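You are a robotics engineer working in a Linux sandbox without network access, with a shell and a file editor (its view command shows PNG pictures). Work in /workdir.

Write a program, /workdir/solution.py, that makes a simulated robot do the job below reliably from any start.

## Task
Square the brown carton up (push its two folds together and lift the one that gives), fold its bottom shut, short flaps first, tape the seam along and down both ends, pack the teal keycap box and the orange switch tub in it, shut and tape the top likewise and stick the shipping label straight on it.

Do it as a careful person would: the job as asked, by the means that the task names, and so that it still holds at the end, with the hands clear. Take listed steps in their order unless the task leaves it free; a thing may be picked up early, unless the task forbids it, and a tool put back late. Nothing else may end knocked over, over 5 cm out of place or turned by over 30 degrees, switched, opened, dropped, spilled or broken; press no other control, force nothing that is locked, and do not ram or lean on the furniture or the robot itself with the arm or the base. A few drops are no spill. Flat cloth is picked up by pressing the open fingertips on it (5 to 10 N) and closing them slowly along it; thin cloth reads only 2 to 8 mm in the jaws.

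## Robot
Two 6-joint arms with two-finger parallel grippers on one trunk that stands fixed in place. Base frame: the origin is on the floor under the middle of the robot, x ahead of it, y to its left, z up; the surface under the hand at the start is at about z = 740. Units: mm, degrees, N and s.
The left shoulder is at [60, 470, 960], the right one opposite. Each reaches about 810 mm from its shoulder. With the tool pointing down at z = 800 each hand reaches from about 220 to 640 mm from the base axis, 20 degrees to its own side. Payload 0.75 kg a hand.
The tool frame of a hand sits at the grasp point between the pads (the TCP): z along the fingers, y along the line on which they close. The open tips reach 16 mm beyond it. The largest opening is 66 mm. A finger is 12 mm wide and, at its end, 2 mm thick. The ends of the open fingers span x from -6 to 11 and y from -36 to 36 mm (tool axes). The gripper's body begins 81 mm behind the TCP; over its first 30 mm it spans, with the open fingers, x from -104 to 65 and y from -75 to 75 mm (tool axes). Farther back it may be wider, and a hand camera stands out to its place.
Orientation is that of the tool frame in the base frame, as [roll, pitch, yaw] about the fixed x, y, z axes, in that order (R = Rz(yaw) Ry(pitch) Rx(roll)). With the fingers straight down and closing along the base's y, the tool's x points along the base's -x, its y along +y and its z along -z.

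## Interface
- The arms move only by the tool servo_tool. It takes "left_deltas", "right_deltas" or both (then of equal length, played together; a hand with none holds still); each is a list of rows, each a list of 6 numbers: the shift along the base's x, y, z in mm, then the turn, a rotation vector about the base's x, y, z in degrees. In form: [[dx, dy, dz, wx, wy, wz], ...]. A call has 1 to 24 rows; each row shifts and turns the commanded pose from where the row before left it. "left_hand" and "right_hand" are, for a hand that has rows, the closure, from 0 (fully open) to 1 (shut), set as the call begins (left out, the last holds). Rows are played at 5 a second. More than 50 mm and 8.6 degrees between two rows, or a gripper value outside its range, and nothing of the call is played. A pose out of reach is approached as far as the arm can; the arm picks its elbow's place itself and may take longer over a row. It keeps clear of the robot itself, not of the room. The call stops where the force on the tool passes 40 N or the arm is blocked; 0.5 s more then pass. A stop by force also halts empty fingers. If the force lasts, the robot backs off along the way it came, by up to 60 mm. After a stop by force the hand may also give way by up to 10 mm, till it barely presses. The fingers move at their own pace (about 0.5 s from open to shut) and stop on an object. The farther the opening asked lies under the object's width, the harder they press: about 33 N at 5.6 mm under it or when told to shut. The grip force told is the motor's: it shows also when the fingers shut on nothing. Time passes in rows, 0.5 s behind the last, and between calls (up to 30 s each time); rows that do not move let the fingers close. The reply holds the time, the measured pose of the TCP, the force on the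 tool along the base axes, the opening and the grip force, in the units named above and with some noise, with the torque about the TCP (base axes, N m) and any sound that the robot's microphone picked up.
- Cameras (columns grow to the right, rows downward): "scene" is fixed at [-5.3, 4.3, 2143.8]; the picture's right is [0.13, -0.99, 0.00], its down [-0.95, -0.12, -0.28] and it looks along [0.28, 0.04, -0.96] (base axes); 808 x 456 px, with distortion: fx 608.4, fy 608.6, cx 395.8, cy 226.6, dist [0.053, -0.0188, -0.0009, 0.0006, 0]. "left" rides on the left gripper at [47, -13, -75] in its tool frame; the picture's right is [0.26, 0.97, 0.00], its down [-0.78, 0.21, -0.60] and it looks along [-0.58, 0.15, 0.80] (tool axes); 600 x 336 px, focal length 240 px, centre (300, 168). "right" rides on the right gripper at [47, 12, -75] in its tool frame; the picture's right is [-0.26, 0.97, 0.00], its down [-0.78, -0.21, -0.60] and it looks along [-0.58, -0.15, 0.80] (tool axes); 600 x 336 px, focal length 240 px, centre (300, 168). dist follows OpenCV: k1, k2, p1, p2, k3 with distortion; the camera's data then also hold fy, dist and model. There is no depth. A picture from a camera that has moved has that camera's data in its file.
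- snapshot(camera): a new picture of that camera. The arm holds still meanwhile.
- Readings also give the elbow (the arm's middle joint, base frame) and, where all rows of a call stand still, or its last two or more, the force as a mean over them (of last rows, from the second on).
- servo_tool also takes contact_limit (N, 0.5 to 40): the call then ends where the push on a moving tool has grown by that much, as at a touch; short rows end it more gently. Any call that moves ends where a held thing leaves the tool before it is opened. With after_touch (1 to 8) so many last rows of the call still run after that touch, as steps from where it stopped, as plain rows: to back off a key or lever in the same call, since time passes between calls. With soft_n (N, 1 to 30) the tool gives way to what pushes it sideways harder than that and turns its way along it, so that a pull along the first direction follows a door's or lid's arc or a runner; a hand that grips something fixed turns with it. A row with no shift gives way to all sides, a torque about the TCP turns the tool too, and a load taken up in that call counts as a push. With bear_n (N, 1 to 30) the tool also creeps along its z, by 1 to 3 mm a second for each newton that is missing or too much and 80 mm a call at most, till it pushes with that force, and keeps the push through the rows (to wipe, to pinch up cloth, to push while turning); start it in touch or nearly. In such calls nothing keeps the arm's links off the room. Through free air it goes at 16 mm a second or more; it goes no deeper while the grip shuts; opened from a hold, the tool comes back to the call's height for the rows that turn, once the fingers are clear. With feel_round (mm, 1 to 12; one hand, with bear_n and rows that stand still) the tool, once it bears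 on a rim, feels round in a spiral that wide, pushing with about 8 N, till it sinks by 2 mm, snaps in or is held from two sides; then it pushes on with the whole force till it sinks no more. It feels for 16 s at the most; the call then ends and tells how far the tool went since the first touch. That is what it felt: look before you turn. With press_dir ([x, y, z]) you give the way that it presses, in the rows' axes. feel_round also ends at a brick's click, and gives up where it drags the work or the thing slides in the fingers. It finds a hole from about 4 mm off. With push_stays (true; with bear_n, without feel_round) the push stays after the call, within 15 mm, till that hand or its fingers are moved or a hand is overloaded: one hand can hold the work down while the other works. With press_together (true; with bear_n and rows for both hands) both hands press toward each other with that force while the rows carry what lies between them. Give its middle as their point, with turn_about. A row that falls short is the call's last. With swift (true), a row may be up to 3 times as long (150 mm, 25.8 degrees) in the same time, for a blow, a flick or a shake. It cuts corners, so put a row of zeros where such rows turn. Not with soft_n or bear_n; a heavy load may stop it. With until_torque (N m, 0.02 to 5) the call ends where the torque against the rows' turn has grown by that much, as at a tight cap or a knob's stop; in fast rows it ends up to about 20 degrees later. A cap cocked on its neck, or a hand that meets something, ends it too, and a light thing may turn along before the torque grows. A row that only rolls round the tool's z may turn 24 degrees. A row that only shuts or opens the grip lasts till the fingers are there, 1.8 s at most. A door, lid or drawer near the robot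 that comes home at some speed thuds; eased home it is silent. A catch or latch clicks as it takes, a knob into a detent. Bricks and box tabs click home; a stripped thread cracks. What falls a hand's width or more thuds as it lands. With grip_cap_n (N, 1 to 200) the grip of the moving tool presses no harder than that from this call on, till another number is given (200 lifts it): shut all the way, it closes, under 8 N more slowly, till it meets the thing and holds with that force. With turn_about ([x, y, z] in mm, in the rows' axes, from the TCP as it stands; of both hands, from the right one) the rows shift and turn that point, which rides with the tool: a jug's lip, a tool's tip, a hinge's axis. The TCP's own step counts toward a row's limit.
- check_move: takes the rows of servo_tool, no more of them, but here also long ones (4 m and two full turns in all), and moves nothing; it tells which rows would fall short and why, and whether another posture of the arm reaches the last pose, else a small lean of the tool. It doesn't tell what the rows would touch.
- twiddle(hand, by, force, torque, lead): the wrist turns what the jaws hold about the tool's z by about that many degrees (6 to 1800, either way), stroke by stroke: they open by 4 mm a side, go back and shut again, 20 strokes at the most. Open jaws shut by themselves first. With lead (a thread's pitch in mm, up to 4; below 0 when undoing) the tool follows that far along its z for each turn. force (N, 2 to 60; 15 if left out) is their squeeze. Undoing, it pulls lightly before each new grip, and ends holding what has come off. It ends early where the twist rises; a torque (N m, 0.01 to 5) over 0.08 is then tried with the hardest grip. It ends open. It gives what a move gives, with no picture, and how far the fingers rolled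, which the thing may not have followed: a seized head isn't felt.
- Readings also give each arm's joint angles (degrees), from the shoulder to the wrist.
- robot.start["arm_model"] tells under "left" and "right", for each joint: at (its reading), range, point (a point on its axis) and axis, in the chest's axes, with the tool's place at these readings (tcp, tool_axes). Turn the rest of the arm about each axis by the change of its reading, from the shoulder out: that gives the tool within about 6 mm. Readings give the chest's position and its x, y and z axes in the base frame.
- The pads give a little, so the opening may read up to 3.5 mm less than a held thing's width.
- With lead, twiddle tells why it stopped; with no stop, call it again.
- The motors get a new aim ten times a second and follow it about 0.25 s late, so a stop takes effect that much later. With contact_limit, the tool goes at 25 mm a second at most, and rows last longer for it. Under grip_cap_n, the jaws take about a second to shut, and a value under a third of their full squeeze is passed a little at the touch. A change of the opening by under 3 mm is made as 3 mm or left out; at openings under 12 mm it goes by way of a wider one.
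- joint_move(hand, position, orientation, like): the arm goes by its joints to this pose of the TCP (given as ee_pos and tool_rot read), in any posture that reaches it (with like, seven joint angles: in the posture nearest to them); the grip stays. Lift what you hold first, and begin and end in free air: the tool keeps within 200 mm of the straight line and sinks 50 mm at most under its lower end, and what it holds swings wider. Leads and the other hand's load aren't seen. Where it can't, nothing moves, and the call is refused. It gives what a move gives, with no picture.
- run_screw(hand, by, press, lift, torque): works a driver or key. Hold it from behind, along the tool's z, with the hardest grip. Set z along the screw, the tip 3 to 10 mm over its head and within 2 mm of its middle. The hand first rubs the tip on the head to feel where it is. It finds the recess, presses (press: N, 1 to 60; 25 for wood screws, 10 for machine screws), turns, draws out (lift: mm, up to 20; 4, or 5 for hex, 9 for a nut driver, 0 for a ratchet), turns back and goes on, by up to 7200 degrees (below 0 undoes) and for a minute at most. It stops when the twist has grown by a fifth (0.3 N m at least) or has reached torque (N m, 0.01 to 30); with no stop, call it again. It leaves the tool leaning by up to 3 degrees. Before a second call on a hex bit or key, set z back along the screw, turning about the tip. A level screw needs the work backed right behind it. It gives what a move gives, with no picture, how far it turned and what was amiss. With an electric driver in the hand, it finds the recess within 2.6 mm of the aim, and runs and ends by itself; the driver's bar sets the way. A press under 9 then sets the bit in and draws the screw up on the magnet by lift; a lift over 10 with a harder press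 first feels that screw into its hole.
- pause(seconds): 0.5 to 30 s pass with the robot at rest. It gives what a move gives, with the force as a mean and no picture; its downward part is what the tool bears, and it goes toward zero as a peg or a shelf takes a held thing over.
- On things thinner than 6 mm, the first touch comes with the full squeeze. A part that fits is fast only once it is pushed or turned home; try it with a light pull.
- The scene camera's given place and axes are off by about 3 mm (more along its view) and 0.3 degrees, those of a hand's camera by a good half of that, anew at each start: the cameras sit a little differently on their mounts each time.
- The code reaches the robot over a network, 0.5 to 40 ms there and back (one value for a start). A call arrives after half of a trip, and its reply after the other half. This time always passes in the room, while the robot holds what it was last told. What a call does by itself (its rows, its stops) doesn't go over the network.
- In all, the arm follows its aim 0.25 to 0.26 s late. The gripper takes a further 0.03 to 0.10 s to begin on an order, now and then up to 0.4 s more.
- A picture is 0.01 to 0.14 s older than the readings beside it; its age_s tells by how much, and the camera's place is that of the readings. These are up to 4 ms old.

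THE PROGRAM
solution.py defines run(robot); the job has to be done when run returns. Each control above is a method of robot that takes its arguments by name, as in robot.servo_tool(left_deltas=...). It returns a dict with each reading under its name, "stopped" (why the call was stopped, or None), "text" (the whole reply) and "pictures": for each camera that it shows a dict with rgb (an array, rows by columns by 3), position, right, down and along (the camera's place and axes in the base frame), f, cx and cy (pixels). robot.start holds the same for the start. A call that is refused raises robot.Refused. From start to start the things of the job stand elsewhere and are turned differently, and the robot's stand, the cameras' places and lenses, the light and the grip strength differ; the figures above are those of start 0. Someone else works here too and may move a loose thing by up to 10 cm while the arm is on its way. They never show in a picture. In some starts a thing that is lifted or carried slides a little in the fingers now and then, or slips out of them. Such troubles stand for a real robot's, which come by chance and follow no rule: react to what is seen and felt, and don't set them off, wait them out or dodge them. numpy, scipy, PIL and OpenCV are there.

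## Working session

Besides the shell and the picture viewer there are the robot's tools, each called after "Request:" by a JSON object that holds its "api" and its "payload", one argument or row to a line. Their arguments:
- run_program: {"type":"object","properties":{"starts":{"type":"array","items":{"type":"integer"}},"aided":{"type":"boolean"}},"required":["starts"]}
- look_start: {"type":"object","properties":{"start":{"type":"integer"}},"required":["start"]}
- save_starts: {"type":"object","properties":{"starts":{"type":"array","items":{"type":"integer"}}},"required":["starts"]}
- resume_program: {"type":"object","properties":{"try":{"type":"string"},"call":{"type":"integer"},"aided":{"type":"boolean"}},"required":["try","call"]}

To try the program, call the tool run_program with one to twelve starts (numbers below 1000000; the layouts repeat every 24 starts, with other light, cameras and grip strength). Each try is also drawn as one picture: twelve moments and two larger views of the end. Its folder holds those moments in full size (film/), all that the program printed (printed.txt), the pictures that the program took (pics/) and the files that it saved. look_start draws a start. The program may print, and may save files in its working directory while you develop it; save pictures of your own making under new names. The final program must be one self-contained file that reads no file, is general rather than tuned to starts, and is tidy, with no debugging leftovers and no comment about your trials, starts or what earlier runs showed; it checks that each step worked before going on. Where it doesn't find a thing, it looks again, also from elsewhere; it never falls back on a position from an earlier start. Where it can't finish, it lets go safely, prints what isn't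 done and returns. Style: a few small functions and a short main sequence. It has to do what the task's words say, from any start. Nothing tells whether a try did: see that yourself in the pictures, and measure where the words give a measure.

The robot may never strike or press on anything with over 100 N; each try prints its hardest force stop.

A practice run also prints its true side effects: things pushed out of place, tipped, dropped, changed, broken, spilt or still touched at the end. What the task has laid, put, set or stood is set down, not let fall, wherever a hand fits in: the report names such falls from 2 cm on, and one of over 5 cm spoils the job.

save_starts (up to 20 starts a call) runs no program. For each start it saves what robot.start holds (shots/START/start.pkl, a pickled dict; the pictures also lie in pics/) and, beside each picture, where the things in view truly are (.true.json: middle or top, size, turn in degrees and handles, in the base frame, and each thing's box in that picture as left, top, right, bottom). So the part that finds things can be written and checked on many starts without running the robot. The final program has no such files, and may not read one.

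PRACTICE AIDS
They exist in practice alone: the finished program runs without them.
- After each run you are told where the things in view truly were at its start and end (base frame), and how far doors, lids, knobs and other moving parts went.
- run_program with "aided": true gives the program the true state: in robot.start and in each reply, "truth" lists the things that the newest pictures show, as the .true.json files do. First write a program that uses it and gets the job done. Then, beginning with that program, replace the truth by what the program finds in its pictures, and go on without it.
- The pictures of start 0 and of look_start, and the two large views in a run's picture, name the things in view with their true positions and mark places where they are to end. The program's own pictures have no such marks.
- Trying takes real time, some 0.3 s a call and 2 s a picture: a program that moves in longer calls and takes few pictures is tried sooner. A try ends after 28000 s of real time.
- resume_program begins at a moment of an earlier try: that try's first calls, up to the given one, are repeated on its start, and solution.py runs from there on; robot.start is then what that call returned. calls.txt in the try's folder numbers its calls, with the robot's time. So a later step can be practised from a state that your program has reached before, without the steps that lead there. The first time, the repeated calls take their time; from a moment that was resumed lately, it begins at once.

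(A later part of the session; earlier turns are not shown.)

Request:
{"api": "run_program", "payload": {
  "starts": [132,133,134,135,136,137,138,139,140,141,142,143]
}}

```text
start 132: the program ran to its end; ended at 1258 s after 771 calls; force stops 0; side effects: none; picture: runs/115_start132/film.png
truly, at the start (base frame, mm): brown carton middle [447.0, 271.0, 742.0], turned -78.0 degrees; teal keycap box middle [316.0, -106.0, 756.0], turned 72.0 degrees; brown carton inside top [409.0, 263.0, 818.0], turned -78.0 degrees; orange switch tub middle [435.0, -69.0, 771.0], turned 76.0 degrees; shipping label middle [601.0, -49.0, 815.0], turned -109.0 degrees; brown carton left wall middle [441.0, 301.0, 748.0], turned to 2.0 degrees (shut 90.0, open 0.0); brown carton left bottom flap middle [363.0, 284.0, 748.0], turned to 0.0 degrees (shut 90.0, open 0.0); brown carton left top flap middle [520.0, 317.0, 748.0], turned to 0.0 degrees (shut 90.0, open 0.0); blue tape gun middle [514.0, 509.0, 769.0], turned -2.0 degrees; brown carton front bottom flap middle [365.0, 254.0, 742.0], turned to 0.0 degrees (shut 90.0, open 0.0); brown carton front top flap middle [530.0, 288.0, 742.0], turned to 0.0 degrees (shut 90.0, open 0.0); brown carton right bottom flap middle [406.0, 79.0, 744.0], turned to -0.0 degrees (shut 90.0, open 0.0); brown carton back bottom flap middle [396.0, 107.0, 751.0], turned to 0.0 degrees (shut 90.0, open 0.0); brown carton back wall middle [478.0, 124.0, 751.0], turned to 178.0 degrees (shut 90.0, open 0.0); brown carton right wall middle [484.0, 95.0, 744.0], turned to 2.0 degrees (shut 90.0, open 0.0); brown carton back top flap middle [560.0, 141.0, 751.0], turned to 0.0 degrees (shut 90.0, open 0.0)
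truly, at the end (base frame, mm): brown carton middle [329.0, 121.0, 787.0], turned 41.0 degrees; shipping label middle [365.0, 81.0, 835.0], turned -50.0 degrees; sticker roll middle [366.0, -450.0, 752.0], turned 90.0 degrees; blue tape gun middle [519.0, 506.0, 769.0], turned -5.0 degrees; teal t-shirt middle [550.0, -705.0, 742.0], its own corners (two of the hem, then the upper outer ends) [[281.0, -536.0, 742.0], [300.0, -900.0, 743.0], [691.0, -972.0, 743.0], [662.0, -424.0, 743.0]], the middle of its top edge [774.0, -693.0, 742.0], 100% lying open; brown carton front top flap middle [355.0, 93.0, 833.0], turned to 90.2 degrees (shut 90.0, open 0.0); brown carton right top flap middle [433.0, 109.0, 829.0], turned to 89.9 degrees (shut 90.0, open 0.0); brown carton right wall middle [462.0, 135.0, 787.0], turned to 88.7 degrees (shut 90.0, open 0.0)
truly, parts that move: brown carton left wall turns from 90 (shut) to 0 (open) degrees: 2 at the start, 2 to 92 on the way, 88.7 at the end; brown carton left bottom flap turns from 90 (shut) to 0 (open) degrees: 0 at the start, 0 to 109.8 on the way, 89.7 at the end; brown carton left top flap turns from 90 (shut) to 0 (open) degrees: 0 at the start, 0 to 106.6 on the way, 89.9 at the end; brown carton front bottom flap turns from 90 (shut) to 0 (open) degrees: 0 at the start, -6.4 to 90.3 on the way, 90 at the end; brown carton front top flap turns from 90 (shut) to 0 (open) degrees: 0 at the start, -76.7 to 90.3 on the way, 90.2 at the end; brown carton right bottom flap turns from 90 (shut) to 0 (open) degrees: -0 at the start, -0 to 107 on the way, 89.7 at the end; brown carton back bottom flap turns from 90 (shut) to 0 (open) degrees: 0 at the start, -0.8 to 90.3 on the way, 89.9 at the end; brown carton back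 wall turns from 90 (shut) to 0 (open) degrees: 178 at the start, 88.1 to 178 on the way, 91.3 at the end

start 133: the program ran to its end; ended at 1254 s after 784 calls; force stops 0; side effects: none; picture: runs/115_start133/film.png
truly, at the start (base frame, mm): teal keycap box middle [337.0, -137.0, 756.0], turned -83.0 degrees; brown carton inside top [373.0, 253.0, 818.0], turned -117.0 degrees; orange switch tub middle [558.0, 171.0, 771.0], turned 93.0 degrees; shipping label middle [427.0, -118.0, 815.0], turned -75.0 degrees; brown carton left bottom flap middle [351.0, 298.0, 748.0], turned to 0.0 degrees (shut 90.0, open 0.0); brown carton left wall middle [422.0, 262.0, 748.0], turned to 2.0 degrees (shut 90.0, open 0.0); brown carton front bottom flap middle [334.0, 273.0, 742.0], turned to 0.0 degrees (shut 90.0, open 0.0); brown carton left top flap middle [493.0, 226.0, 748.0], turned to 0.0 degrees (shut 90.0, open 0.0); brown carton front top flap middle [483.0, 198.0, 742.0], turned to 0.0 degrees (shut 90.0, open 0.0); blue tape gun middle [426.0, 514.0, 769.0], turned 10.0 degrees; brown carton back wall middle [341.0, 102.0, 751.0], turned to 178.0 degrees (shut 90.0, open 0.0); brown carton back bottom flap middle [266.0, 139.0, 751.0], turned to 0.0 degrees (shut 90.0, open 0.0); label feeder middle [459.0, -110.0, 777.0], turned -75.0 degrees; brown carton back top flap middle [416.0, 64.0, 751.0], turned to 0.0 degrees (shut 90.0, open 0.0); carton leaflet middle [772.0, 257.0, 873.0], turned -87.0 degrees
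truly, at the end (base frame, mm): brown carton middle [326.0, 133.0, 787.0], turned 45.0 degrees; shipping label middle [361.0, 96.0, 835.0], turned -45.0 degrees; sticker roll middle [316.0, -500.0, 752.0], turned 90.0 degrees; blue tape gun middle [432.0, 519.0, 769.0], turned 14.0 degrees; teal t-shirt middle [500.0, -755.0, 742.0], its own corners (two of the hem, then the upper outer ends) [[231.0, -586.0, 742.0], [250.0, -950.0, 743.0], [641.0, -1022.0, 743.0], [612.0, -474.0, 743.0]], the middle of its top edge [724.0, -743.0, 742.0], 100% lying open; brown carton right top flap middle [430.0, 128.0, 829.0], turned to 89.9 degrees (shut 90.0, open 0.0); brown carton front top flap middle [353.0, 106.0, 833.0], turned to 90.2 degrees (shut 90.0, open 0.0); brown carton right wall middle [457.0, 156.0, 787.0], turned to 88.8 degrees (shut 90.0, open 0.0)
truly, parts that move: brown carton left bottom flap turns from 90 (shut) to 0 (open) degrees: 0 at the start, 0 to 111.8 on the way, 89.7 at the end; brown carton left wall turns from 90 (shut) to 0 (open) degrees: 2 at the start, 2 to 92.4 on the way, 88.8 at the end; brown carton front bottom flap turns from 90 (shut) to 0 (open) degrees: 0 at the start, -5.2 to 90.3 on the way, 90 at the end; brown carton left top flap turns from 90 (shut) to 0 (open) degrees: 0 at the start, 0 to 107.2 on the way, 89.9 at the end; brown carton front top flap turns from 90 (shut) to 0 (open) degrees: 0 at the start, -82.7 to 90.3 on the way, 90.2 at the end; brown carton back wall turns from 90 (shut) to 0 (open) degrees: 178 at the start, 87.5 to 178 on the way, 91.2 at the end; brown carton back bottom flap turns from 90 (shut) to 0 (open) degrees: 0 at the start, -0.7 to 90.3 on the way, 90 at the end; brown carton back top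 flap turns from 90 (shut) to 0 (open) degrees: 0 at the start, -75.4 to 90.3 on the way, 90.1 at the end

start 134: the program ran to its end; ended at 1212 s after 749 calls; force stops 0; side effects: none; picture: runs/115_start134/film.png
truly, at the start (base frame, mm): teal keycap box middle [321.0, -122.0, 756.0], turned -93.0 degrees; brown carton inside top [342.0, 279.0, 818.0], turned -74.0 degrees; orange switch tub middle [413.0, -47.0, 771.0], turned -21.0 degrees; shipping label middle [571.0, -1.0, 815.0], turned -82.0 degrees; brown carton right bottom flap middle [354.0, 95.0, 744.0], turned to -0.0 degrees (shut 90.0, open 0.0); brown carton back bottom flap middle [342.0, 122.0, 751.0], turned to 0.0 degrees (shut 90.0, open 0.0); brown carton back wall middle [422.0, 146.0, 751.0], turned to 178.0 degrees (shut 90.0, open 0.0); brown carton left wall middle [372.0, 319.0, 748.0], turned to 2.0 degrees (shut 90.0, open 0.0); brown carton left top flap middle [448.0, 341.0, 748.0], turned to 0.0 degrees (shut 90.0, open 0.0); brown carton left bottom flap middle [295.0, 296.0, 748.0], turned to 0.0 degrees (shut 90.0, open 0.0); label feeder middle [604.0, 3.0, 777.0], turned -82.0 degrees; brown carton front top flap middle [461.0, 314.0, 742.0], turned to 0.0 degrees (shut 90.0, open 0.0); brown carton back top flap middle [503.0, 170.0, 751.0], turned to 0.0 degrees (shut 90.0, open 0.0); blue tape gun middle [461.0, 559.0, 769.0], turned 19.0 degrees; brown carton front bottom flap middle [300.0, 266.0, 742.0], turned to 0.0 degrees (shut 90.0, open 0.0)
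truly, at the end (base frame, mm): brown carton middle [313.0, 118.0, 787.0], turned 45.0 degrees; shipping label middle [383.0, 43.0, 835.0], turned -43.0 degrees; sticker roll middle [366.0, -450.0, 752.0], turned 90.0 degrees; blue tape gun middle [474.0, 564.0, 769.0], turned 19.0 degrees; teal t-shirt middle [550.0, -705.0, 742.0], its own corners (two of the hem, then the upper outer ends) [[281.0, -536.0, 742.0], [300.0, -900.0, 743.0], [691.0, -972.0, 743.0], [662.0, -424.0, 743.0]], the middle of its top edge [774.0, -693.0, 742.0], 100% lying open; brown carton right top flap middle [417.0, 114.0, 829.0], turned to 89.8 degrees (shut 90.0, open 0.0); brown carton front top flap middle [340.0, 91.0, 833.0], turned to 90.1 degrees (shut 90.0, open 0.0); brown carton right wall middle [443.0, 141.0, 787.0], turned to 89.3 degrees (shut 90.0, open 0.0)
truly, parts that move: brown carton right bottom flap turns from 90 (shut) to 0 (open) degrees: -0 at the start, -0 to 108.9 on the way, 89.7 at the end; brown carton back bottom flap turns from 90 (shut) to 0 (open) degrees: 0 at the start, -0.6 to 90.3 on the way, 90 at the end; brown carton back wall turns from 90 (shut) to 0 (open) degrees: 178 at the start, 88.3 to 178 on the way, 90.8 at the end; brown carton left wall turns from 90 (shut) to 0 (open) degrees: 2 at the start, 2 to 91.7 on the way, 89.2 at the end; brown carton left top flap turns from 90 (shut) to 0 (open) degrees: 0 at the start, 0 to 104 on the way, 89.8 at the end; brown carton left bottom flap turns from 90 (shut) to 0 (open) degrees: 0 at the start, 0 to 110.2 on the way, 89.7 at the end; brown carton front top flap turns from 90 (shut) to 0 (open) degrees: 0 at the start, -80.9 to 90.3 on the way, 90.1 at the end; brown carton back top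 flap turns from 90 (shut) to 0 (open) degrees: 0 at the start, -77.1 to 90.3 on the way, 90.1 at the end

start 135: the program ran to its end; ended at 1201 s after 762 calls; force stops 0; side effects: none; picture: runs/115_start135/film.png
truly, at the start (base frame, mm): teal keycap box middle [335.0, -184.0, 756.0], turned 76.0 degrees; brown carton inside top [406.0, 270.0, 818.0], turned -90.0 degrees; orange switch tub middle [347.0, -42.0, 771.0], turned -75.0 degrees; shipping label middle [554.0, -105.0, 815.0], turned -90.0 degrees; brown carton left bottom flap middle [366.0, 300.0, 748.0], turned to 0.0 degrees (shut 90.0, open 0.0); brown carton left wall middle [446.0, 300.0, 748.0], turned to 2.0 degrees (shut 90.0, open 0.0); blue tape gun middle [430.0, 489.0, 769.0], turned 10.0 degrees; brown carton front bottom flap middle [362.0, 270.0, 742.0], turned to 0.0 degrees (shut 90.0, open 0.0); brown carton left top flap middle [526.0, 300.0, 748.0], turned to 0.0 degrees (shut 90.0, open 0.0); brown carton front top flap middle [530.0, 270.0, 742.0], turned to 0.0 degrees (shut 90.0, open 0.0); brown carton back bottom flap middle [362.0, 120.0, 751.0], turned to 0.0 degrees (shut 90.0, open 0.0); brown carton back wall middle [446.0, 120.0, 751.0], turned to 178.0 degrees (shut 90.0, open 0.0); label feeder middle [587.0, -105.0, 777.0], turned -90.0 degrees; brown carton back top flap middle [530.0, 120.0, 751.0], turned to 0.0 degrees (shut 90.0, open 0.0)
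truly, at the end (base frame, mm): brown carton middle [329.0, 120.0, 787.0], turned 42.0 degrees; shipping label middle [362.0, 78.0, 835.0], turned -47.0 degrees; sticker roll middle [366.0, -500.0, 752.0], turned 90.0 degrees; blue tape gun middle [439.0, 493.0, 769.0], turned 14.0 degrees; brown carton front top flap middle [354.0, 92.0, 833.0], turned to 90.1 degrees (shut 90.0, open 0.0); brown carton right top flap middle [433.0, 110.0, 829.0], turned to 89.8 degrees (shut 90.0, open 0.0); teal t-shirt middle [550.0, -755.0, 742.0], its own corners (two of the hem, then the upper outer ends) [[281.0, -586.0, 742.0], [300.0, -950.0, 743.0], [691.0, -1022.0, 743.0], [662.0, -474.0, 743.0]], the middle of its top edge [774.0, -743.0, 742.0], 100% lying open; brown carton right wall middle [461.0, 136.0, 787.0], turned to 88.7 degrees (shut 90.0, open 0.0)
truly, parts that move: brown carton left bottom flap turns from 90 (shut) to 0 (open) degrees: 0 at the start, 0 to 111.2 on the way, 89.7 at the end; brown carton left wall turns from 90 (shut) to 0 (open) degrees: 2 at the start, 2 to 92.3 on the way, 88.7 at the end; brown carton front bottom flap turns from 90 (shut) to 0 (open) degrees: 0 at the start, -5.1 to 90.3 on the way, 89.9 at the end; brown carton left top flap turns from 90 (shut) to 0 (open) degrees: 0 at the start, 0 to 102.2 on the way, 89.8 at the end; brown carton front top flap turns from 90 (shut) to 0 (open) degrees: 0 at the start, -80.6 to 90.3 on the way, 90.1 at the end; brown carton back bottom flap turns from 90 (shut) to 0 (open) degrees: 0 at the start, -0.7 to 90.3 on the way, 90 at the end; brown carton back wall turns from 90 (shut) to 0 (open) degrees: 178 at the start, 87.7 to 178 on the way, 91.3 at the end; brown carton back top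 flap turns from 90 (shut) to 0 (open) degrees: 0 at the start, -77.6 to 90.3 on the way, 90.1 at the end

start 136: the program ran to its end; ended at 1165 s after 745 calls; force stops 0; side effects: none; picture: runs/115_start136/film.png
truly, at the start (base frame, mm): teal keycap box middle [484.0, -77.0, 756.0], turned 62.0 degrees; brown carton inside top [403.0, 291.0, 818.0], turned -98.0 degrees; orange switch tub middle [389.0, -237.0, 771.0], turned 82.0 degrees; shipping label middle [642.0, -112.0, 815.0], turned -105.0 degrees; brown carton front bottom flap middle [359.0, 298.0, 742.0], turned to 0.0 degrees (shut 90.0, open 0.0); brown carton left bottom flap middle [368.0, 327.0, 748.0], turned to 0.0 degrees (shut 90.0, open 0.0); brown carton back bottom flap middle [338.0, 149.0, 751.0], turned to 0.0 degrees (shut 90.0, open 0.0); brown carton left wall middle [447.0, 315.0, 748.0], turned to 2.0 degrees (shut 90.0, open 0.0); brown carton back wall middle [421.0, 137.0, 751.0], turned to 178.0 degrees (shut 90.0, open 0.0); brown carton right bottom flap middle [337.0, 119.0, 744.0], turned to -0.0 degrees (shut 90.0, open 0.0); brown carton left top flap middle [526.0, 304.0, 748.0], turned to 0.0 degrees (shut 90.0, open 0.0); brown carton front top flap middle [525.0, 273.0, 742.0], turned to 0.0 degrees (shut 90.0, open 0.0); brown carton back top flap middle [504.0, 125.0, 751.0], turned to 0.0 degrees (shut 90.0, open 0.0); blue tape gun middle [481.0, 506.0, 769.0], turned 9.0 degrees
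truly, at the end (base frame, mm): brown carton middle [338.0, 128.0, 787.0], turned 46.0 degrees; shipping label middle [375.0, 88.0, 835.0], turned -45.0 degrees; sticker roll middle [416.0, -500.0, 752.0], turned 90.0 degrees; blue tape gun middle [484.0, 511.0, 769.0], turned 14.0 degrees; brown carton right top flap middle [442.0, 125.0, 829.0], turned to 89.9 degrees (shut 90.0, open 0.0); brown carton front top flap middle [365.0, 102.0, 833.0], turned to 90.2 degrees (shut 90.0, open 0.0); brown carton right wall middle [468.0, 153.0, 787.0], turned to 88.7 degrees (shut 90.0, open 0.0); teal t-shirt middle [600.0, -755.0, 742.0], its own corners (two of the hem, then the upper outer ends) [[331.0, -586.0, 742.0], [350.0, -950.0, 743.0], [741.0, -1022.0, 743.0], [712.0, -474.0, 743.0]], the middle of its top edge [824.0, -743.0, 742.0], 100% lying open
truly, parts that move: brown carton front bottom flap turns from 90 (shut) to 0 (open) degrees: 0 at the start, -3.8 to 90.3 on the way, 90 at the end; brown carton left bottom flap turns from 90 (shut) to 0 (open) degrees: 0 at the start, 0 to 110.1 on the way, 89.7 at the end; brown carton back bottom flap turns from 90 (shut) to 0 (open) degrees: 0 at the start, -0.6 to 90.3 on the way, 90 at the end; brown carton left wall turns from 90 (shut) to 0 (open) degrees: 2 at the start, 2 to 91.6 on the way, 88.7 at the end; brown carton back wall turns from 90 (shut) to 0 (open) degrees: 178 at the start, 88.4 to 178 on the way, 91.3 at the end; brown carton right bottom flap turns from 90 (shut) to 0 (open) degrees: -0 at the start, -0 to 102.4 on the way, 89.7 at the end; brown carton left top flap turns from 90 (shut) to 0 (open) degrees: 0 at the start, 0 to 105.2 on the way, 89.9 at the end; brown carton front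 top flap turns from 90 (shut) to 0 (open) degrees: 0 at the start, -79.9 to 90.3 on the way, 90.2 at the end

start 137: the program ran to its end; ended at 1192 s after 749 calls; force stops 0; side effects: none; picture: runs/115_start137/film.png
truly, at the start (base frame, mm): teal keycap box middle [444.0, -54.0, 756.0], turned 119.0 degrees; brown carton inside top [487.0, 404.0, 818.0], turned -116.0 degrees; orange switch tub middle [290.0, 111.0, 771.0], turned 81.0 degrees; shipping label middle [597.0, 91.0, 815.0], turned -55.0 degrees; brown carton left bottom flap middle [464.0, 449.0, 748.0], turned to 0.0 degrees (shut 90.0, open 0.0); brown carton front bottom flap middle [447.0, 423.0, 742.0], turned to 0.0 degrees (shut 90.0, open 0.0); brown carton back bottom flap middle [381.0, 289.0, 751.0], turned to 0.0 degrees (shut 90.0, open 0.0); brown carton left wall middle [535.0, 413.0, 748.0], turned to 2.0 degrees (shut 90.0, open 0.0); brown carton right bottom flap middle [371.0, 260.0, 744.0], turned to -0.0 degrees (shut 90.0, open 0.0); brown carton back wall middle [456.0, 252.0, 751.0], turned to 178.0 degrees (shut 90.0, open 0.0); brown carton left top flap middle [607.0, 378.0, 748.0], turned to 0.0 degrees (shut 90.0, open 0.0); brown carton front top flap middle [597.0, 349.0, 742.0], turned to 0.0 degrees (shut 90.0, open 0.0); brown carton right top flap middle [514.0, 190.0, 744.0], turned to -0.0 degrees (shut 90.0, open 0.0); blue tape gun middle [526.0, 642.0, 769.0], turned 1.0 degrees; brown carton back top flap middle [531.0, 215.0, 751.0], turned to 0.0 degrees (shut 90.0, open 0.0); label feeder middle [624.0, 110.0, 777.0], turned -55.0 degrees
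truly, at the end (base frame, mm): brown carton middle [328.0, 104.0, 787.0], turned 41.0 degrees; shipping label middle [350.0, 64.0, 835.0], turned -49.0 degrees; teal t-shirt middle [550.0, -604.0, 742.0], its own corners (two of the hem, then the upper outer ends) [[281.0, -436.0, 742.0], [301.0, -800.0, 743.0], [692.0, -872.0, 743.0], [663.0, -324.0, 743.0]], the middle of its top edge [774.0, -593.0, 742.0], 100% lying open; blue tape gun middle [529.0, 637.0, 769.0], turned 2.0 degrees; brown carton front top flap middle [353.0, 75.0, 833.0], turned to 90.2 degrees (shut 90.0, open 0.0); brown carton right top flap middle [431.0, 92.0, 829.0], turned to 89.9 degrees (shut 90.0, open 0.0); brown carton right wall middle [460.0, 117.0, 787.0], turned to 88.8 degrees (shut 90.0, open 0.0)
truly, parts that move: brown carton left bottom flap turns from 90 (shut) to 0 (open) degrees: 0 at the start, 0 to 110.5 on the way, 89.7 at the end; brown carton front bottom flap turns from 90 (shut) to 0 (open) degrees: 0 at the start, -5.6 to 90.3 on the way, 90 at the end; brown carton back bottom flap turns from 90 (shut) to 0 (open) degrees: 0 at the start, -0.7 to 90.3 on the way, 90.1 at the end; brown carton left wall turns from 90 (shut) to 0 (open) degrees: 2 at the start, 2 to 91.9 on the way, 88.8 at the end; brown carton right bottom flap turns from 90 (shut) to 0 (open) degrees: -0 at the start, -0 to 108.2 on the way, 89.7 at the end; brown carton back wall turns from 90 (shut) to 0 (open) degrees: 178 at the start, 88.1 to 178 on the way, 91.2 at the end; brown carton left top flap turns from 90 (shut) to 0 (open) degrees: 0 at the start, 0 to 107 on the way, 89.9 at the end; brown carton front top flap turns from 90 (shut) to 0 (open) degrees: 0 at the start, -79.7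 to 90.3 on the way, 90.2 at the end

start 138: the program ran to its end; ended at 1272 s after 792 calls; force stops 0; side effects: none; picture: runs/115_start138/film.png
truly, at the start (base frame, mm): teal keycap box middle [400.0, -98.0, 756.0], turned 60.0 degrees; brown carton inside top [525.0, 336.0, 818.0], turned -169.0 degrees; orange switch tub middle [465.0, 99.0, 771.0], turned -159.0 degrees; shipping label middle [593.0, 57.0, 815.0], turned -125.0 degrees; brown carton back bottom flap middle [369.0, 352.0, 751.0], turned to 0.0 degrees (shut 90.0, open 0.0); brown carton front bottom flap middle [516.0, 380.0, 742.0], turned to 0.0 degrees (shut 90.0, open 0.0); brown carton left bottom flap middle [547.0, 381.0, 748.0], turned to 0.0 degrees (shut 90.0, open 0.0); brown carton back wall middle [385.0, 270.0, 751.0], turned to 178.0 degrees (shut 90.0, open 0.0); brown carton left wall middle [561.0, 303.0, 748.0], turned to 2.0 degrees (shut 90.0, open 0.0); blue tape gun middle [528.0, 585.0, 769.0], turned 17.0 degrees; brown carton back top flap middle [400.0, 187.0, 751.0], turned to 0.0 degrees (shut 90.0, open 0.0); brown carton front top flap middle [547.0, 215.0, 742.0], turned to 0.0 degrees (shut 90.0, open 0.0); brown carton left top flap middle [576.0, 224.0, 748.0], turned to 0.0 degrees (shut 90.0, open 0.0); label feeder middle [620.0, 38.0, 777.0], turned -125.0 degrees
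truly, at the end (base frame, mm): brown carton middle [292.0, 217.0, 787.0], turned 56.0 degrees; shipping label middle [330.0, 186.0, 835.0], turned -35.0 degrees; sticker roll middle [366.0, -400.0, 752.0], turned 90.0 degrees; brown carton right top flap middle [395.0, 231.0, 829.0], turned to 89.8 degrees (shut 90.0, open 0.0); brown carton front top flap middle [323.0, 195.0, 833.0], turned to 90.1 degrees (shut 90.0, open 0.0); brown carton right wall middle [417.0, 263.0, 787.0], turned to 88.8 degrees (shut 90.0, open 0.0); brown carton back top flap middle [389.0, 154.0, 833.0], turned to 90.1 degrees (shut 90.0, open 0.0); teal t-shirt middle [550.0, -654.0, 742.0], its own corners (two of the hem, then the upper outer ends) [[281.0, -486.0, 742.0], [301.0, -850.0, 743.0], [692.0, -922.0, 743.0], [663.0, -374.0, 743.0]], the middle of its top edge [774.0, -643.0, 742.0], 100% lying open; brown carton left top flap middle [317.0, 118.0, 829.0], turned to 89.8 degrees (shut 90.0, open 0.0); blue tape gun middle [532.0, 596.0, 769.0], turned 28.0 degrees; badge tub middle [346.0, -905.0, 760.0], turned -90.0 degrees; brown carton back wall middle [420.0, 132.0, 787.0], turned to 91.2 degrees (shut 90.0, open 0.0); brown carton left wall middle [296.0, 86.0, 787.0], turned to 88.8 degrees (shut 90.0, open 0.0)
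truly, parts that move: brown carton back bottom flap turns from 90 (shut) to 0 (open) degrees: 0 at the start, -0.6 to 90.3 on the way, 90 at the end; brown carton front bottom flap turns from 90 (shut) to 0 (open) degrees: 0 at the start, -3.9 to 90.3 on the way, 90 at the end; brown carton left bottom flap turns from 90 (shut) to 0 (open) degrees: 0 at the start, 0 to 110 on the way, 89.7 at the end; brown carton back wall turns from 90 (shut) to 0 (open) degrees: 178 at the start, 88.2 to 178 on the way, 91.2 at the end; brown carton left wall turns from 90 (shut) to 0 (open) degrees: 2 at the start, 2 to 91.8 on the way, 88.8 at the end; brown carton back top flap turns from 90 (shut) to 0 (open) degrees: 0 at the start, -79.9 to 90.3 on the way, 90.1 at the end; brown carton front top flap turns from 90 (shut) to 0 (open) degrees: 0 at the start, -81.3 to 90.3 on the way, 90.1 at the end; brown carton left top flap turns from 90 (shut) to 0 (open) degrees: 0 at the start, 0 to 106.6 on the way, 89.8 at the end

start 139: the program ran to its end; ended at 1408 s after 880 calls; force stops 0; side effects: none; picture: runs/115_start139/film.png
truly, at the start (base frame, mm): teal keycap box middle [389.0, -135.0, 756.0], turned 84.0 degrees; brown carton inside top [560.0, 311.0, 818.0], turned 177.0 degrees; orange switch tub middle [480.0, -195.0, 771.0], turned -23.0 degrees; shipping label middle [604.0, -105.0, 815.0], turned -90.0 degrees; brown carton back wall middle [408.0, 280.0, 751.0], turned to 178.0 degrees (shut 90.0, open 0.0); brown carton back bottom flap middle [413.0, 364.0, 751.0], turned to 0.0 degrees (shut 90.0, open 0.0); brown carton back top flap middle [404.0, 196.0, 751.0], turned to 0.0 degrees (shut 90.0, open 0.0); brown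 carton right top flap middle [374.0, 202.0, 744.0], turned to -0.0 degrees (shut 90.0, open 0.0); brown carton front bottom flap middle [562.0, 356.0, 742.0], turned to 0.0 degrees (shut 90.0, open 0.0); blue tape gun middle [480.0, 489.0, 769.0], turned 10.0 degrees; brown carton front top flap middle [553.0, 188.0, 742.0], turned to 0.0 degrees (shut 90.0, open 0.0); brown carton left wall middle [588.0, 270.0, 748.0], turned to 2.0 degrees (shut 90.0, open 0.0); brown carton left bottom flap middle [592.0, 350.0, 748.0], turned to 0.0 degrees (shut 90.0, open 0.0); brown carton left top flap middle [584.0, 191.0, 748.0], turned to 0.0 degrees (shut 90.0, open 0.0); label feeder middle [637.0, -105.0, 777.0], turned -90.0 degrees
truly, at the end (base frame, mm): brown carton middle [346.0, 136.0, 787.0], turned 37.0 degrees; shipping label middle [376.0, 95.0, 835.0], turned -53.0 degrees; sticker roll middle [416.0, -500.0, 752.0], turned 90.0 degrees; blue tape gun middle [485.0, 493.0, 769.0], turned 11.0 degrees; brown carton front top flap middle [368.0, 106.0, 833.0], turned to 90.0 degrees (shut 90.0, open 0.0); brown carton right top flap middle [449.0, 116.0, 829.0], turned to 89.8 degrees (shut 90.0, open 0.0); brown carton right wall middle [479.0, 140.0, 787.0], turned to 88.4 degrees (shut 90.0, open 0.0); teal t-shirt middle [600.0, -754.0, 742.0], its own corners (two of the hem, then the upper outer ends) [[331.0, -586.0, 742.0], [351.0, -950.0, 743.0], [742.0, -1022.0, 743.0], [713.0, -473.0, 743.0]], the middle of its top edge [824.0, -742.0, 742.0], 100% lying open
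truly, parts that move: brown carton back wall turns from 90 (shut) to 0 (open) degrees: 178 at the start, 88.4 to 178 on the way, 91.6 at the end; brown carton back bottom flap turns from 90 (shut) to 0 (open) degrees: 0 at the start, -0.8 to 90.3 on the way, 89.9 at the end; brown carton back top flap turns from 90 (shut) to 0 (open) degrees: 0 at the start, -77.5 to 90.3 on the way, 90.1 at the end; brown carton right top flap turns from 90 (shut) to 0 (open) degrees: -0 at the start, -0.1 to 105.7 on the way, 89.8 at the end; brown carton front bottom flap turns from 90 (shut) to 0 (open) degrees: 0 at the start, -4.7 to 90.3 on the way, 89.9 at the end; brown carton front top flap turns from 90 (shut) to 0 (open) degrees: 0 at the start, -78.5 to 90.3 on the way, 90 at the end; brown carton left wall turns from 90 (shut) to 0 (open) degrees: 2 at the start, 2 to 91.6 on the way, 88.4 at the end; brown carton left bottom flap turns from 90 (shut) to 0 (open) degrees: 0 at the start, 0 to 110.5 on the way, 89.7 at the end
the left arm does not reach [628. 226. 976.]: trying again

start 140: the program ran to its end; ended at 1214 s after 778 calls; force stops 0; side effects: none; picture: runs/115_start140/film.png
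truly, at the start (base frame, mm): brown carton middle [496.0, 270.0, 742.0], turned -90.0 degrees; teal keycap box middle [423.0, -168.0, 756.0], turned 127.0 degrees; brown carton inside top [456.0, 270.0, 818.0], turned -90.0 degrees; orange switch tub middle [459.0, -53.0, 771.0], turned -77.0 degrees; shipping label middle [604.0, -105.0, 815.0], turned -90.0 degrees; brown carton left bottom flap middle [416.0, 300.0, 748.0], turned to 0.0 degrees (shut 90.0, open 0.0); brown carton front bottom flap middle [412.0, 270.0, 742.0], turned to 0.0 degrees (shut 90.0, open 0.0); brown carton back bottom flap middle [412.0, 120.0, 751.0], turned to 0.0 degrees (shut 90.0, open 0.0); brown carton left wall middle [496.0, 300.0, 748.0], turned to 2.0 degrees (shut 90.0, open 0.0); brown carton back wall middle [496.0, 120.0, 751.0], turned to 178.0 degrees (shut 90.0, open 0.0); brown carton left top flap middle [576.0, 300.0, 748.0], turned to 0.0 degrees (shut 90.0, open 0.0); brown carton front top flap middle [580.0, 270.0, 742.0], turned to 0.0 degrees (shut 90.0, open 0.0); brown carton back top flap middle [580.0, 120.0, 751.0], turned to 0.0 degrees (shut 90.0, open 0.0); blue tape gun middle [480.0, 489.0, 769.0], turned 10.0 degrees
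truly, at the end (base frame, mm): brown carton middle [346.0, 119.0, 787.0], turned 41.0 degrees; shipping label middle [376.0, 77.0, 835.0], turned -49.0 degrees; sticker roll middle [416.0, -500.0, 752.0], turned 90.0 degrees; blue tape gun middle [489.0, 497.0, 769.0], turned 16.0 degrees; brown carton front top flap middle [370.0, 90.0, 833.0], turned to 90.1 degrees (shut 90.0, open 0.0); brown carton right top flap middle [449.0, 106.0, 829.0], turned to 89.8 degrees (shut 90.0, open 0.0); brown carton right wall middle [478.0, 132.0, 787.0], turned to 88.9 degrees (shut 90.0, open 0.0); teal t-shirt middle [600.0, -755.0, 742.0], its own corners (two of the hem, then the upper outer ends) [[331.0, -586.0, 742.0], [350.0, -950.0, 743.0], [741.0, -1022.0, 743.0], [712.0, -474.0, 743.0]], the middle of its top edge [824.0, -743.0, 742.0], 100% lying open
truly, parts that move: brown carton left bottom flap turns from 90 (shut) to 0 (open) degrees: 0 at the start, 0 to 109.4 on the way, 89.7 at the end; brown carton front bottom flap turns from 90 (shut) to 0 (open) degrees: 0 at the start, -6.3 to 90.3 on the way, 89.9 at the end; brown carton back bottom flap turns from 90 (shut) to 0 (open) degrees: 0 at the start, -0.6 to 90.3 on the way, 89.9 at the end; brown carton left wall turns from 90 (shut) to 0 (open) degrees: 2 at the start, 2 to 91.7 on the way, 88.9 at the end; brown carton back wall turns from 90 (shut) to 0 (open) degrees: 178 at the start, 88.3 to 178 on the way, 91.1 at the end; brown carton left top flap turns from 90 (shut) to 0 (open) degrees: 0 at the start, 0 to 101.8 on the way, 89.8 at the end; brown carton front top flap turns from 90 (shut) to 0 (open) degrees: 0 at the start, -76.7 to 90.3 on the way, 90.1 at the end; brown carton back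 top flap turns from 90 (shut) to 0 (open) degrees: 0 at the start, -72.2 to 90.3 on the way, 90.1 at the end

start 141: the program ran to its end; ended at 1254 s after 824 calls; force stops 0; side effects: none; picture: runs/115_start141/film.png
truly, at the start (base frame, mm): teal keycap box middle [306.0, -192.0, 756.0], turned -114.0 degrees; brown carton inside top [318.0, 178.0, 818.0], turned -104.0 degrees; orange switch tub middle [571.0, 59.0, 771.0], turned -167.0 degrees; shipping label middle [496.0, -121.0, 815.0], turned -106.0 degrees; brown carton right top flap middle [391.0, -26.0, 744.0], turned to -0.0 degrees (shut 90.0, open 0.0); brown carton right wall middle [313.0, -7.0, 744.0], turned to 2.0 degrees (shut 90.0, open 0.0); brown carton back top flap middle [402.0, 2.0, 751.0], turned to 0.0 degrees (shut 90.0, open 0.0); brown carton back wall middle [320.0, 23.0, 751.0], turned to 178.0 degrees (shut 90.0, open 0.0); brown carton back bottom flap middle [239.0, 43.0, 751.0], turned to 0.0 degrees (shut 90.0, open 0.0); label feeder middle [528.0, -130.0, 777.0], turned -106.0 degrees; brown carton left wall middle [364.0, 197.0, 748.0], turned to 2.0 degrees (shut 90.0, open 0.0); brown carton left top flap middle [442.0, 178.0, 748.0], turned to 0.0 degrees (shut 90.0, open 0.0); brown carton left bottom flap middle [286.0, 217.0, 748.0], turned to 0.0 degrees (shut 90.0, open 0.0); brown carton front top flap middle [438.0, 148.0, 742.0], turned to 0.0 degrees (shut 90.0, open 0.0); brown carton front bottom flap middle [275.0, 188.0, 742.0], turned to 0.0 degrees (shut 90.0, open 0.0); blue tape gun middle [428.0, 496.0, 769.0], turned 15.0 degrees
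truly, at the end (base frame, mm): brown carton middle [297.0, 172.0, 787.0], turned 49.0 degrees; shipping label middle [332.0, 134.0, 835.0], turned -40.0 degrees; sticker roll middle [316.0, -500.0, 752.0], turned 90.0 degrees; blue tape gun middle [435.0, 500.0, 769.0], turned 18.0 degrees; brown carton right top flap middle [401.0, 174.0, 829.0], turned to 89.8 degrees (shut 90.0, open 0.0); brown carton front top flap middle [326.0, 147.0, 833.0], turned to 90.1 degrees (shut 90.0, open 0.0); brown carton right wall middle [426.0, 203.0, 787.0], turned to 89.2 degrees (shut 90.0, open 0.0); teal t-shirt middle [500.0, -755.0, 742.0], its own corners (two of the hem, then the upper outer ends) [[231.0, -586.0, 742.0], [250.0, -950.0, 743.0], [641.0, -1022.0, 743.0], [612.0, -474.0, 743.0]], the middle of its top edge [724.0, -743.0, 742.0], 100% lying open; brown carton back top flap middle [385.0, 98.0, 833.0], turned to 90.1 degrees (shut 90.0, open 0.0); brown carton left top flap middle [310.0, 71.0, 829.0], turned to 89.8 degrees (shut 90.0, open 0.0)
truly, parts that move: brown carton right top flap turns from 90 (shut) to 0 (open) degrees: -0 at the start, -0.1 to 104.1 on the way, 89.8 at the end; brown carton right wall turns from 90 (shut) to 0 (open) degrees: 2 at the start, 2 to 90.1 on the way, 89.2 at the end; brown carton back top flap turns from 90 (shut) to 0 (open) degrees: 0 at the start, -78.1 to 90.3 on the way, 90.1 at the end; brown carton back wall turns from 90 (shut) to 0 (open) degrees: 178 at the start, 89 to 178 on the way, 90.8 at the end; brown carton back bottom flap turns from 90 (shut) to 0 (open) degrees: 0 at the start, -0.5 to 90.3 on the way, 89.9 at the end; brown carton left wall turns from 90 (shut) to 0 (open) degrees: 2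 at the start, 2 to 91.1 on the way, 89.2 at the end; brown carton left top flap turns from 90 (shut) to 0 (open) degrees: 0 at the start, 0 to 105.2 on the way, 89.8 at the end; brown carton left bottom flap turns from 90 (shut) to 0 (open) degrees: 0 at the start, 0 to 107.7 on the way, 89.7 at the end

start 142: the program ran to its end; ended at 1337 s after 841 calls; force stops 0; side effects: none; picture: runs/115_start142/film.png
truly, at the start (base frame, mm): teal keycap box middle [348.0, -174.0, 756.0], turned -177.0 degrees; brown carton inside top [407.0, 190.0, 818.0], turned -3.0 degrees; orange switch tub middle [312.0, 53.0, 771.0], turned -82.0 degrees; shipping label middle [550.0, -112.0, 815.0], turned -56.0 degrees; brown carton left wall middle [379.0, 231.0, 748.0], turned to 2.0 degrees (shut 90.0, open 0.0); brown carton left bottom flap middle [375.0, 151.0, 748.0], turned to 0.0 degrees (shut 90.0, open 0.0); brown carton left top flap middle [382.0, 310.0, 748.0], turned to 0.0 degrees (shut 90.0, open 0.0); label feeder middle [577.0, -93.0, 777.0], turned -56.0 degrees; brown carton front bottom flap middle [405.0, 145.0, 742.0], turned to 0.0 degrees (shut 90.0, open 0.0); brown carton front top flap middle [413.0, 313.0, 742.0], turned to 0.0 degrees (shut 90.0, open 0.0); brown carton back wall middle [559.0, 223.0, 751.0], turned to 178.0 degrees (shut 90.0, open 0.0); brown carton back bottom flap middle [555.0, 139.0, 751.0], turned to 0.0 degrees (shut 90.0, open 0.0); brown carton back top flap middle [562.0, 306.0, 751.0], turned to 0.0 degrees (shut 90.0, open 0.0); blue tape gun middle [490.0, 500.0, 769.0], turned 0.0 degrees
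truly, at the end (base frame, mm): brown carton middle [328.0, 118.0, 787.0], turned 44.0 degrees; shipping label middle [357.0, 77.0, 835.0], turned -45.0 degrees; sticker roll middle [366.0, -500.0, 752.0], turned 90.0 degrees; blue tape gun middle [495.0, 493.0, 769.0], turned -13.0 degrees; teal t-shirt middle [550.0, -755.0, 742.0], its own corners (two of the hem, then the upper outer ends) [[281.0, -586.0, 742.0], [300.0, -950.0, 743.0], [691.0, -1022.0, 743.0], [662.0, -474.0, 743.0]], the middle of its top edge [774.0, -743.0, 742.0], 100% lying open; brown carton right top flap middle [433.0, 110.0, 829.0], turned to 89.9 degrees (shut 90.0, open 0.0); brown carton front top flap middle [355.0, 90.0, 833.0], turned to 90.2 degrees (shut 90.0, open 0.0); brown carton right wall middle [460.0, 137.0, 787.0], turned to 88.7 degrees (shut 90.0, open 0.0)
truly, parts that move: brown carton left wall turns from 90 (shut) to 0 (open) degrees: 2 at the start, 2 to 92.4 on the way, 88.7 at the end; brown carton left bottom flap turns from 90 (shut) to 0 (open) degrees: 0 at the start, 0 to 106.2 on the way, 89.7 at the end; brown carton left top flap turns from 90 (shut) to 0 (open) degrees: 0 at the start, 0 to 102.6 on the way, 89.9 at the end; brown carton front bottom flap turns from 90 (shut) to 0 (open) degrees: 0 at the start, -5.1 to 90.3 on the way, 89.8 at the end; brown carton front top flap turns from 90 (shut) to 0 (open) degrees: 0 at the start, -78.7 to 90.3 on the way, 90.2 at the end; brown carton back wall turns from 90 (shut) to 0 (open) degrees: 178 at the start, 87.6 to 178 on the way, 91.3 at the end; brown carton back bottom flap turns from 90 (shut) to 0 (open) degrees: 0 at the start, -0.3 to 90.3 on the way, 90 at the end; brown carton back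 top flap turns from 90 (shut) to 0 (open) degrees: 0 at the start, -76.3 to 90.3 on the way, 90.2 at the end
a flap is stuck: trying again

start 143: the program ran to its end; ended at 1297 s after 802 calls; force stops 0; side effects: none; picture: runs/115_start143/film.png
truly, at the start (base frame, mm): teal keycap box middle [342.0, -166.0, 756.0], turned -14.0 degrees; brown carton inside top [506.0, 315.0, 818.0], turned -99.0 degrees; orange switch tub middle [433.0, 7.0, 771.0], turned 118.0 degrees; shipping label middle [617.0, -41.0, 815.0], turned -88.0 degrees; brown carton right bottom flap middle [440.0, 143.0, 744.0], turned to -0.0 degrees (shut 90.0, open 0.0); brown carton back bottom flap middle [441.0, 173.0, 751.0], turned to 0.0 degrees (shut 90.0, open 0.0); brown carton right wall middle [519.0, 131.0, 744.0], turned to 2.0 degrees (shut 90.0, open 0.0); brown carton back wall middle [523.0, 161.0, 751.0], turned to 178.0 degrees (shut 90.0, open 0.0); label feeder middle [650.0, -40.0, 777.0], turned -88.0 degrees; brown carton back top flap middle [606.0, 149.0, 751.0], turned to 0.0 degrees (shut 90.0, open 0.0); brown carton front bottom flap middle [463.0, 322.0, 742.0], turned to 0.0 degrees (shut 90.0, open 0.0); brown carton left bottom flap middle [471.0, 351.0, 748.0], turned to 0.0 degrees (shut 90.0, open 0.0); brown carton left wall middle [550.0, 339.0, 748.0], turned to 2.0 degrees (shut 90.0, open 0.0)
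truly, at the end (base frame, mm): brown carton middle [325.0, 120.0, 787.0], turned 46.0 degrees; shipping label middle [401.0, 47.0, 835.0], turned -44.0 degrees; sticker roll middle [366.0, -450.0, 752.0], turned 90.0 degrees; blue tape gun middle [500.0, 540.0, 769.0], turned -4.0 degrees; teal t-shirt middle [550.0, -704.0, 742.0], its own corners (two of the hem, then the upper outer ends) [[281.0, -536.0, 742.0], [301.0, -900.0, 743.0], [692.0, -972.0, 743.0], [663.0, -424.0, 743.0]], the middle of its top edge [774.0, -693.0, 742.0], 100% lying open; brown carton right top flap middle [429.0, 116.0, 829.0], turned to 89.9 degrees (shut 90.0, open 0.0); brown carton front top flap middle [352.0, 94.0, 833.0], turned to 90.2 degrees (shut 90.0, open 0.0); brown carton right wall middle [456.0, 144.0, 787.0], turned to 88.7 degrees (shut 90.0, open 0.0)
truly, parts that move: brown carton right bottom flap turns from 90 (shut) to 0 (open) degrees: -0 at the start, -0.2 to 110.3 on the way, 89.7 at the end; brown carton back bottom flap turns from 90 (shut) to 0 (open) degrees: 0 at the start, -0.6 to 90.3 on the way, 90 at the end; brown carton right wall turns from 90 (shut) to 0 (open) degrees: 2 at the start, 2 to 92.9 on the way, 88.7 at the end; brown carton back wall turns from 90 (shut) to 0 (open) degrees: 178 at the start, 87.1 to 178 on the way, 91.3 at the end; brown carton back top flap turns from 90 (shut) to 0 (open) degrees: 0 at the start, -79.9 to 90.3 on the way, 90.2 at the end; brown carton front bottom flap turns from 90 (shut) to 0 (open) degrees: 0 at the start, -3.5 to 90.3 on the way, 90 at the end; brown carton left bottom flap turns from 90 (shut) to 0 (open) degrees: 0 at the start, 0 to 109.8 on the way, 89.7 at the end; brown carton left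 wall turns from 90 (shut) to 0 (open) degrees: 2 at the start, 2 to 93 on the way, 88.7 at the end
```

```bash
cd /workdir && ls -d */ | tail -30 && wc -l solution.py && python3 ends.py 115 && cat ends.py
```

```text
cal/
ex/
lay/
pics/
runs/
s2/
s2_072/
s2_078/
s2_085/
s2_094/
s2_095/
s2_099/
s2_100/
s2_101/
s2_104/
s2_111/
shots/
src/
start0/
v/
2483 solution.py
import sys,glob,cv2,numpy as np,os
ims=[]
for d in sorted(glob.glob('runs/%s_start*'%sys.argv[1]),key=lambda d:int(d.split('start')[1])):
    f=sorted(glob.glob(d+'/film/*.png'))[-1]; im=cv2.imread(f); h,w=im.shape[:2]
    im=cv2.resize(im[int(.3*h):,int(.2*w):int(.75*w)],(400,286),interpolation=cv2.INTER_AREA); cv2.putText(im,d.split('start')[1],(4,20),0,.7,(0,255,255),2); ims.append(im)
while len(ims)%4: ims.append(ims[0]*0)
cv2.imwrite('v/a.png',np.vstack([np.hstack(ims[i:i+4]) for i in range(0,len(ims),4)]))
```

View /workdir/v/a.png

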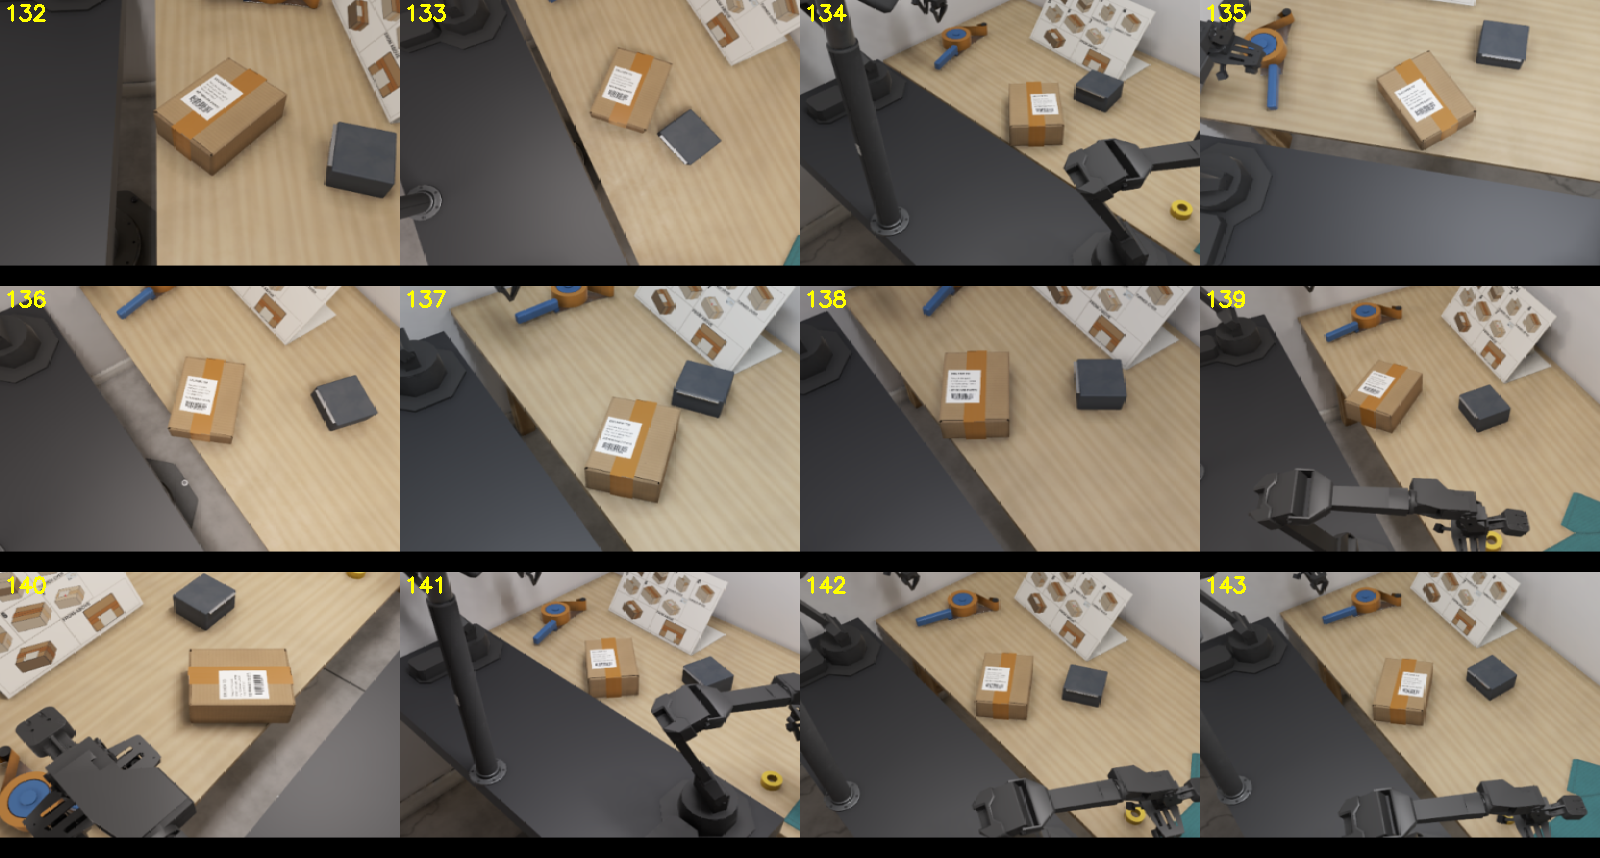

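```bash
cd /workdir && ls runs/115_start139 runs/115_start139/film && cat runs/115_start139/printed.txt && echo ---- && cat runs/115_start142/printed.txt && ls runs/115_start139/pics | wc -l
```

```text
runs/115_start139:
calls.txt
film
film.png
pics
printed.txt
solution.py

runs/115_start139/film:
00_0s.png
01_110s.png
02_320s.png
03_513s.png
04_641s.png
05_850s.png
06_962s.png
07_1088s.png
08_1152s.png
09_1262s.png
10_1351s.png
11_1408s.png
the left arm does not reach [628. 226. 976.]: trying again
----
a flap is stuck: trying again
324
```

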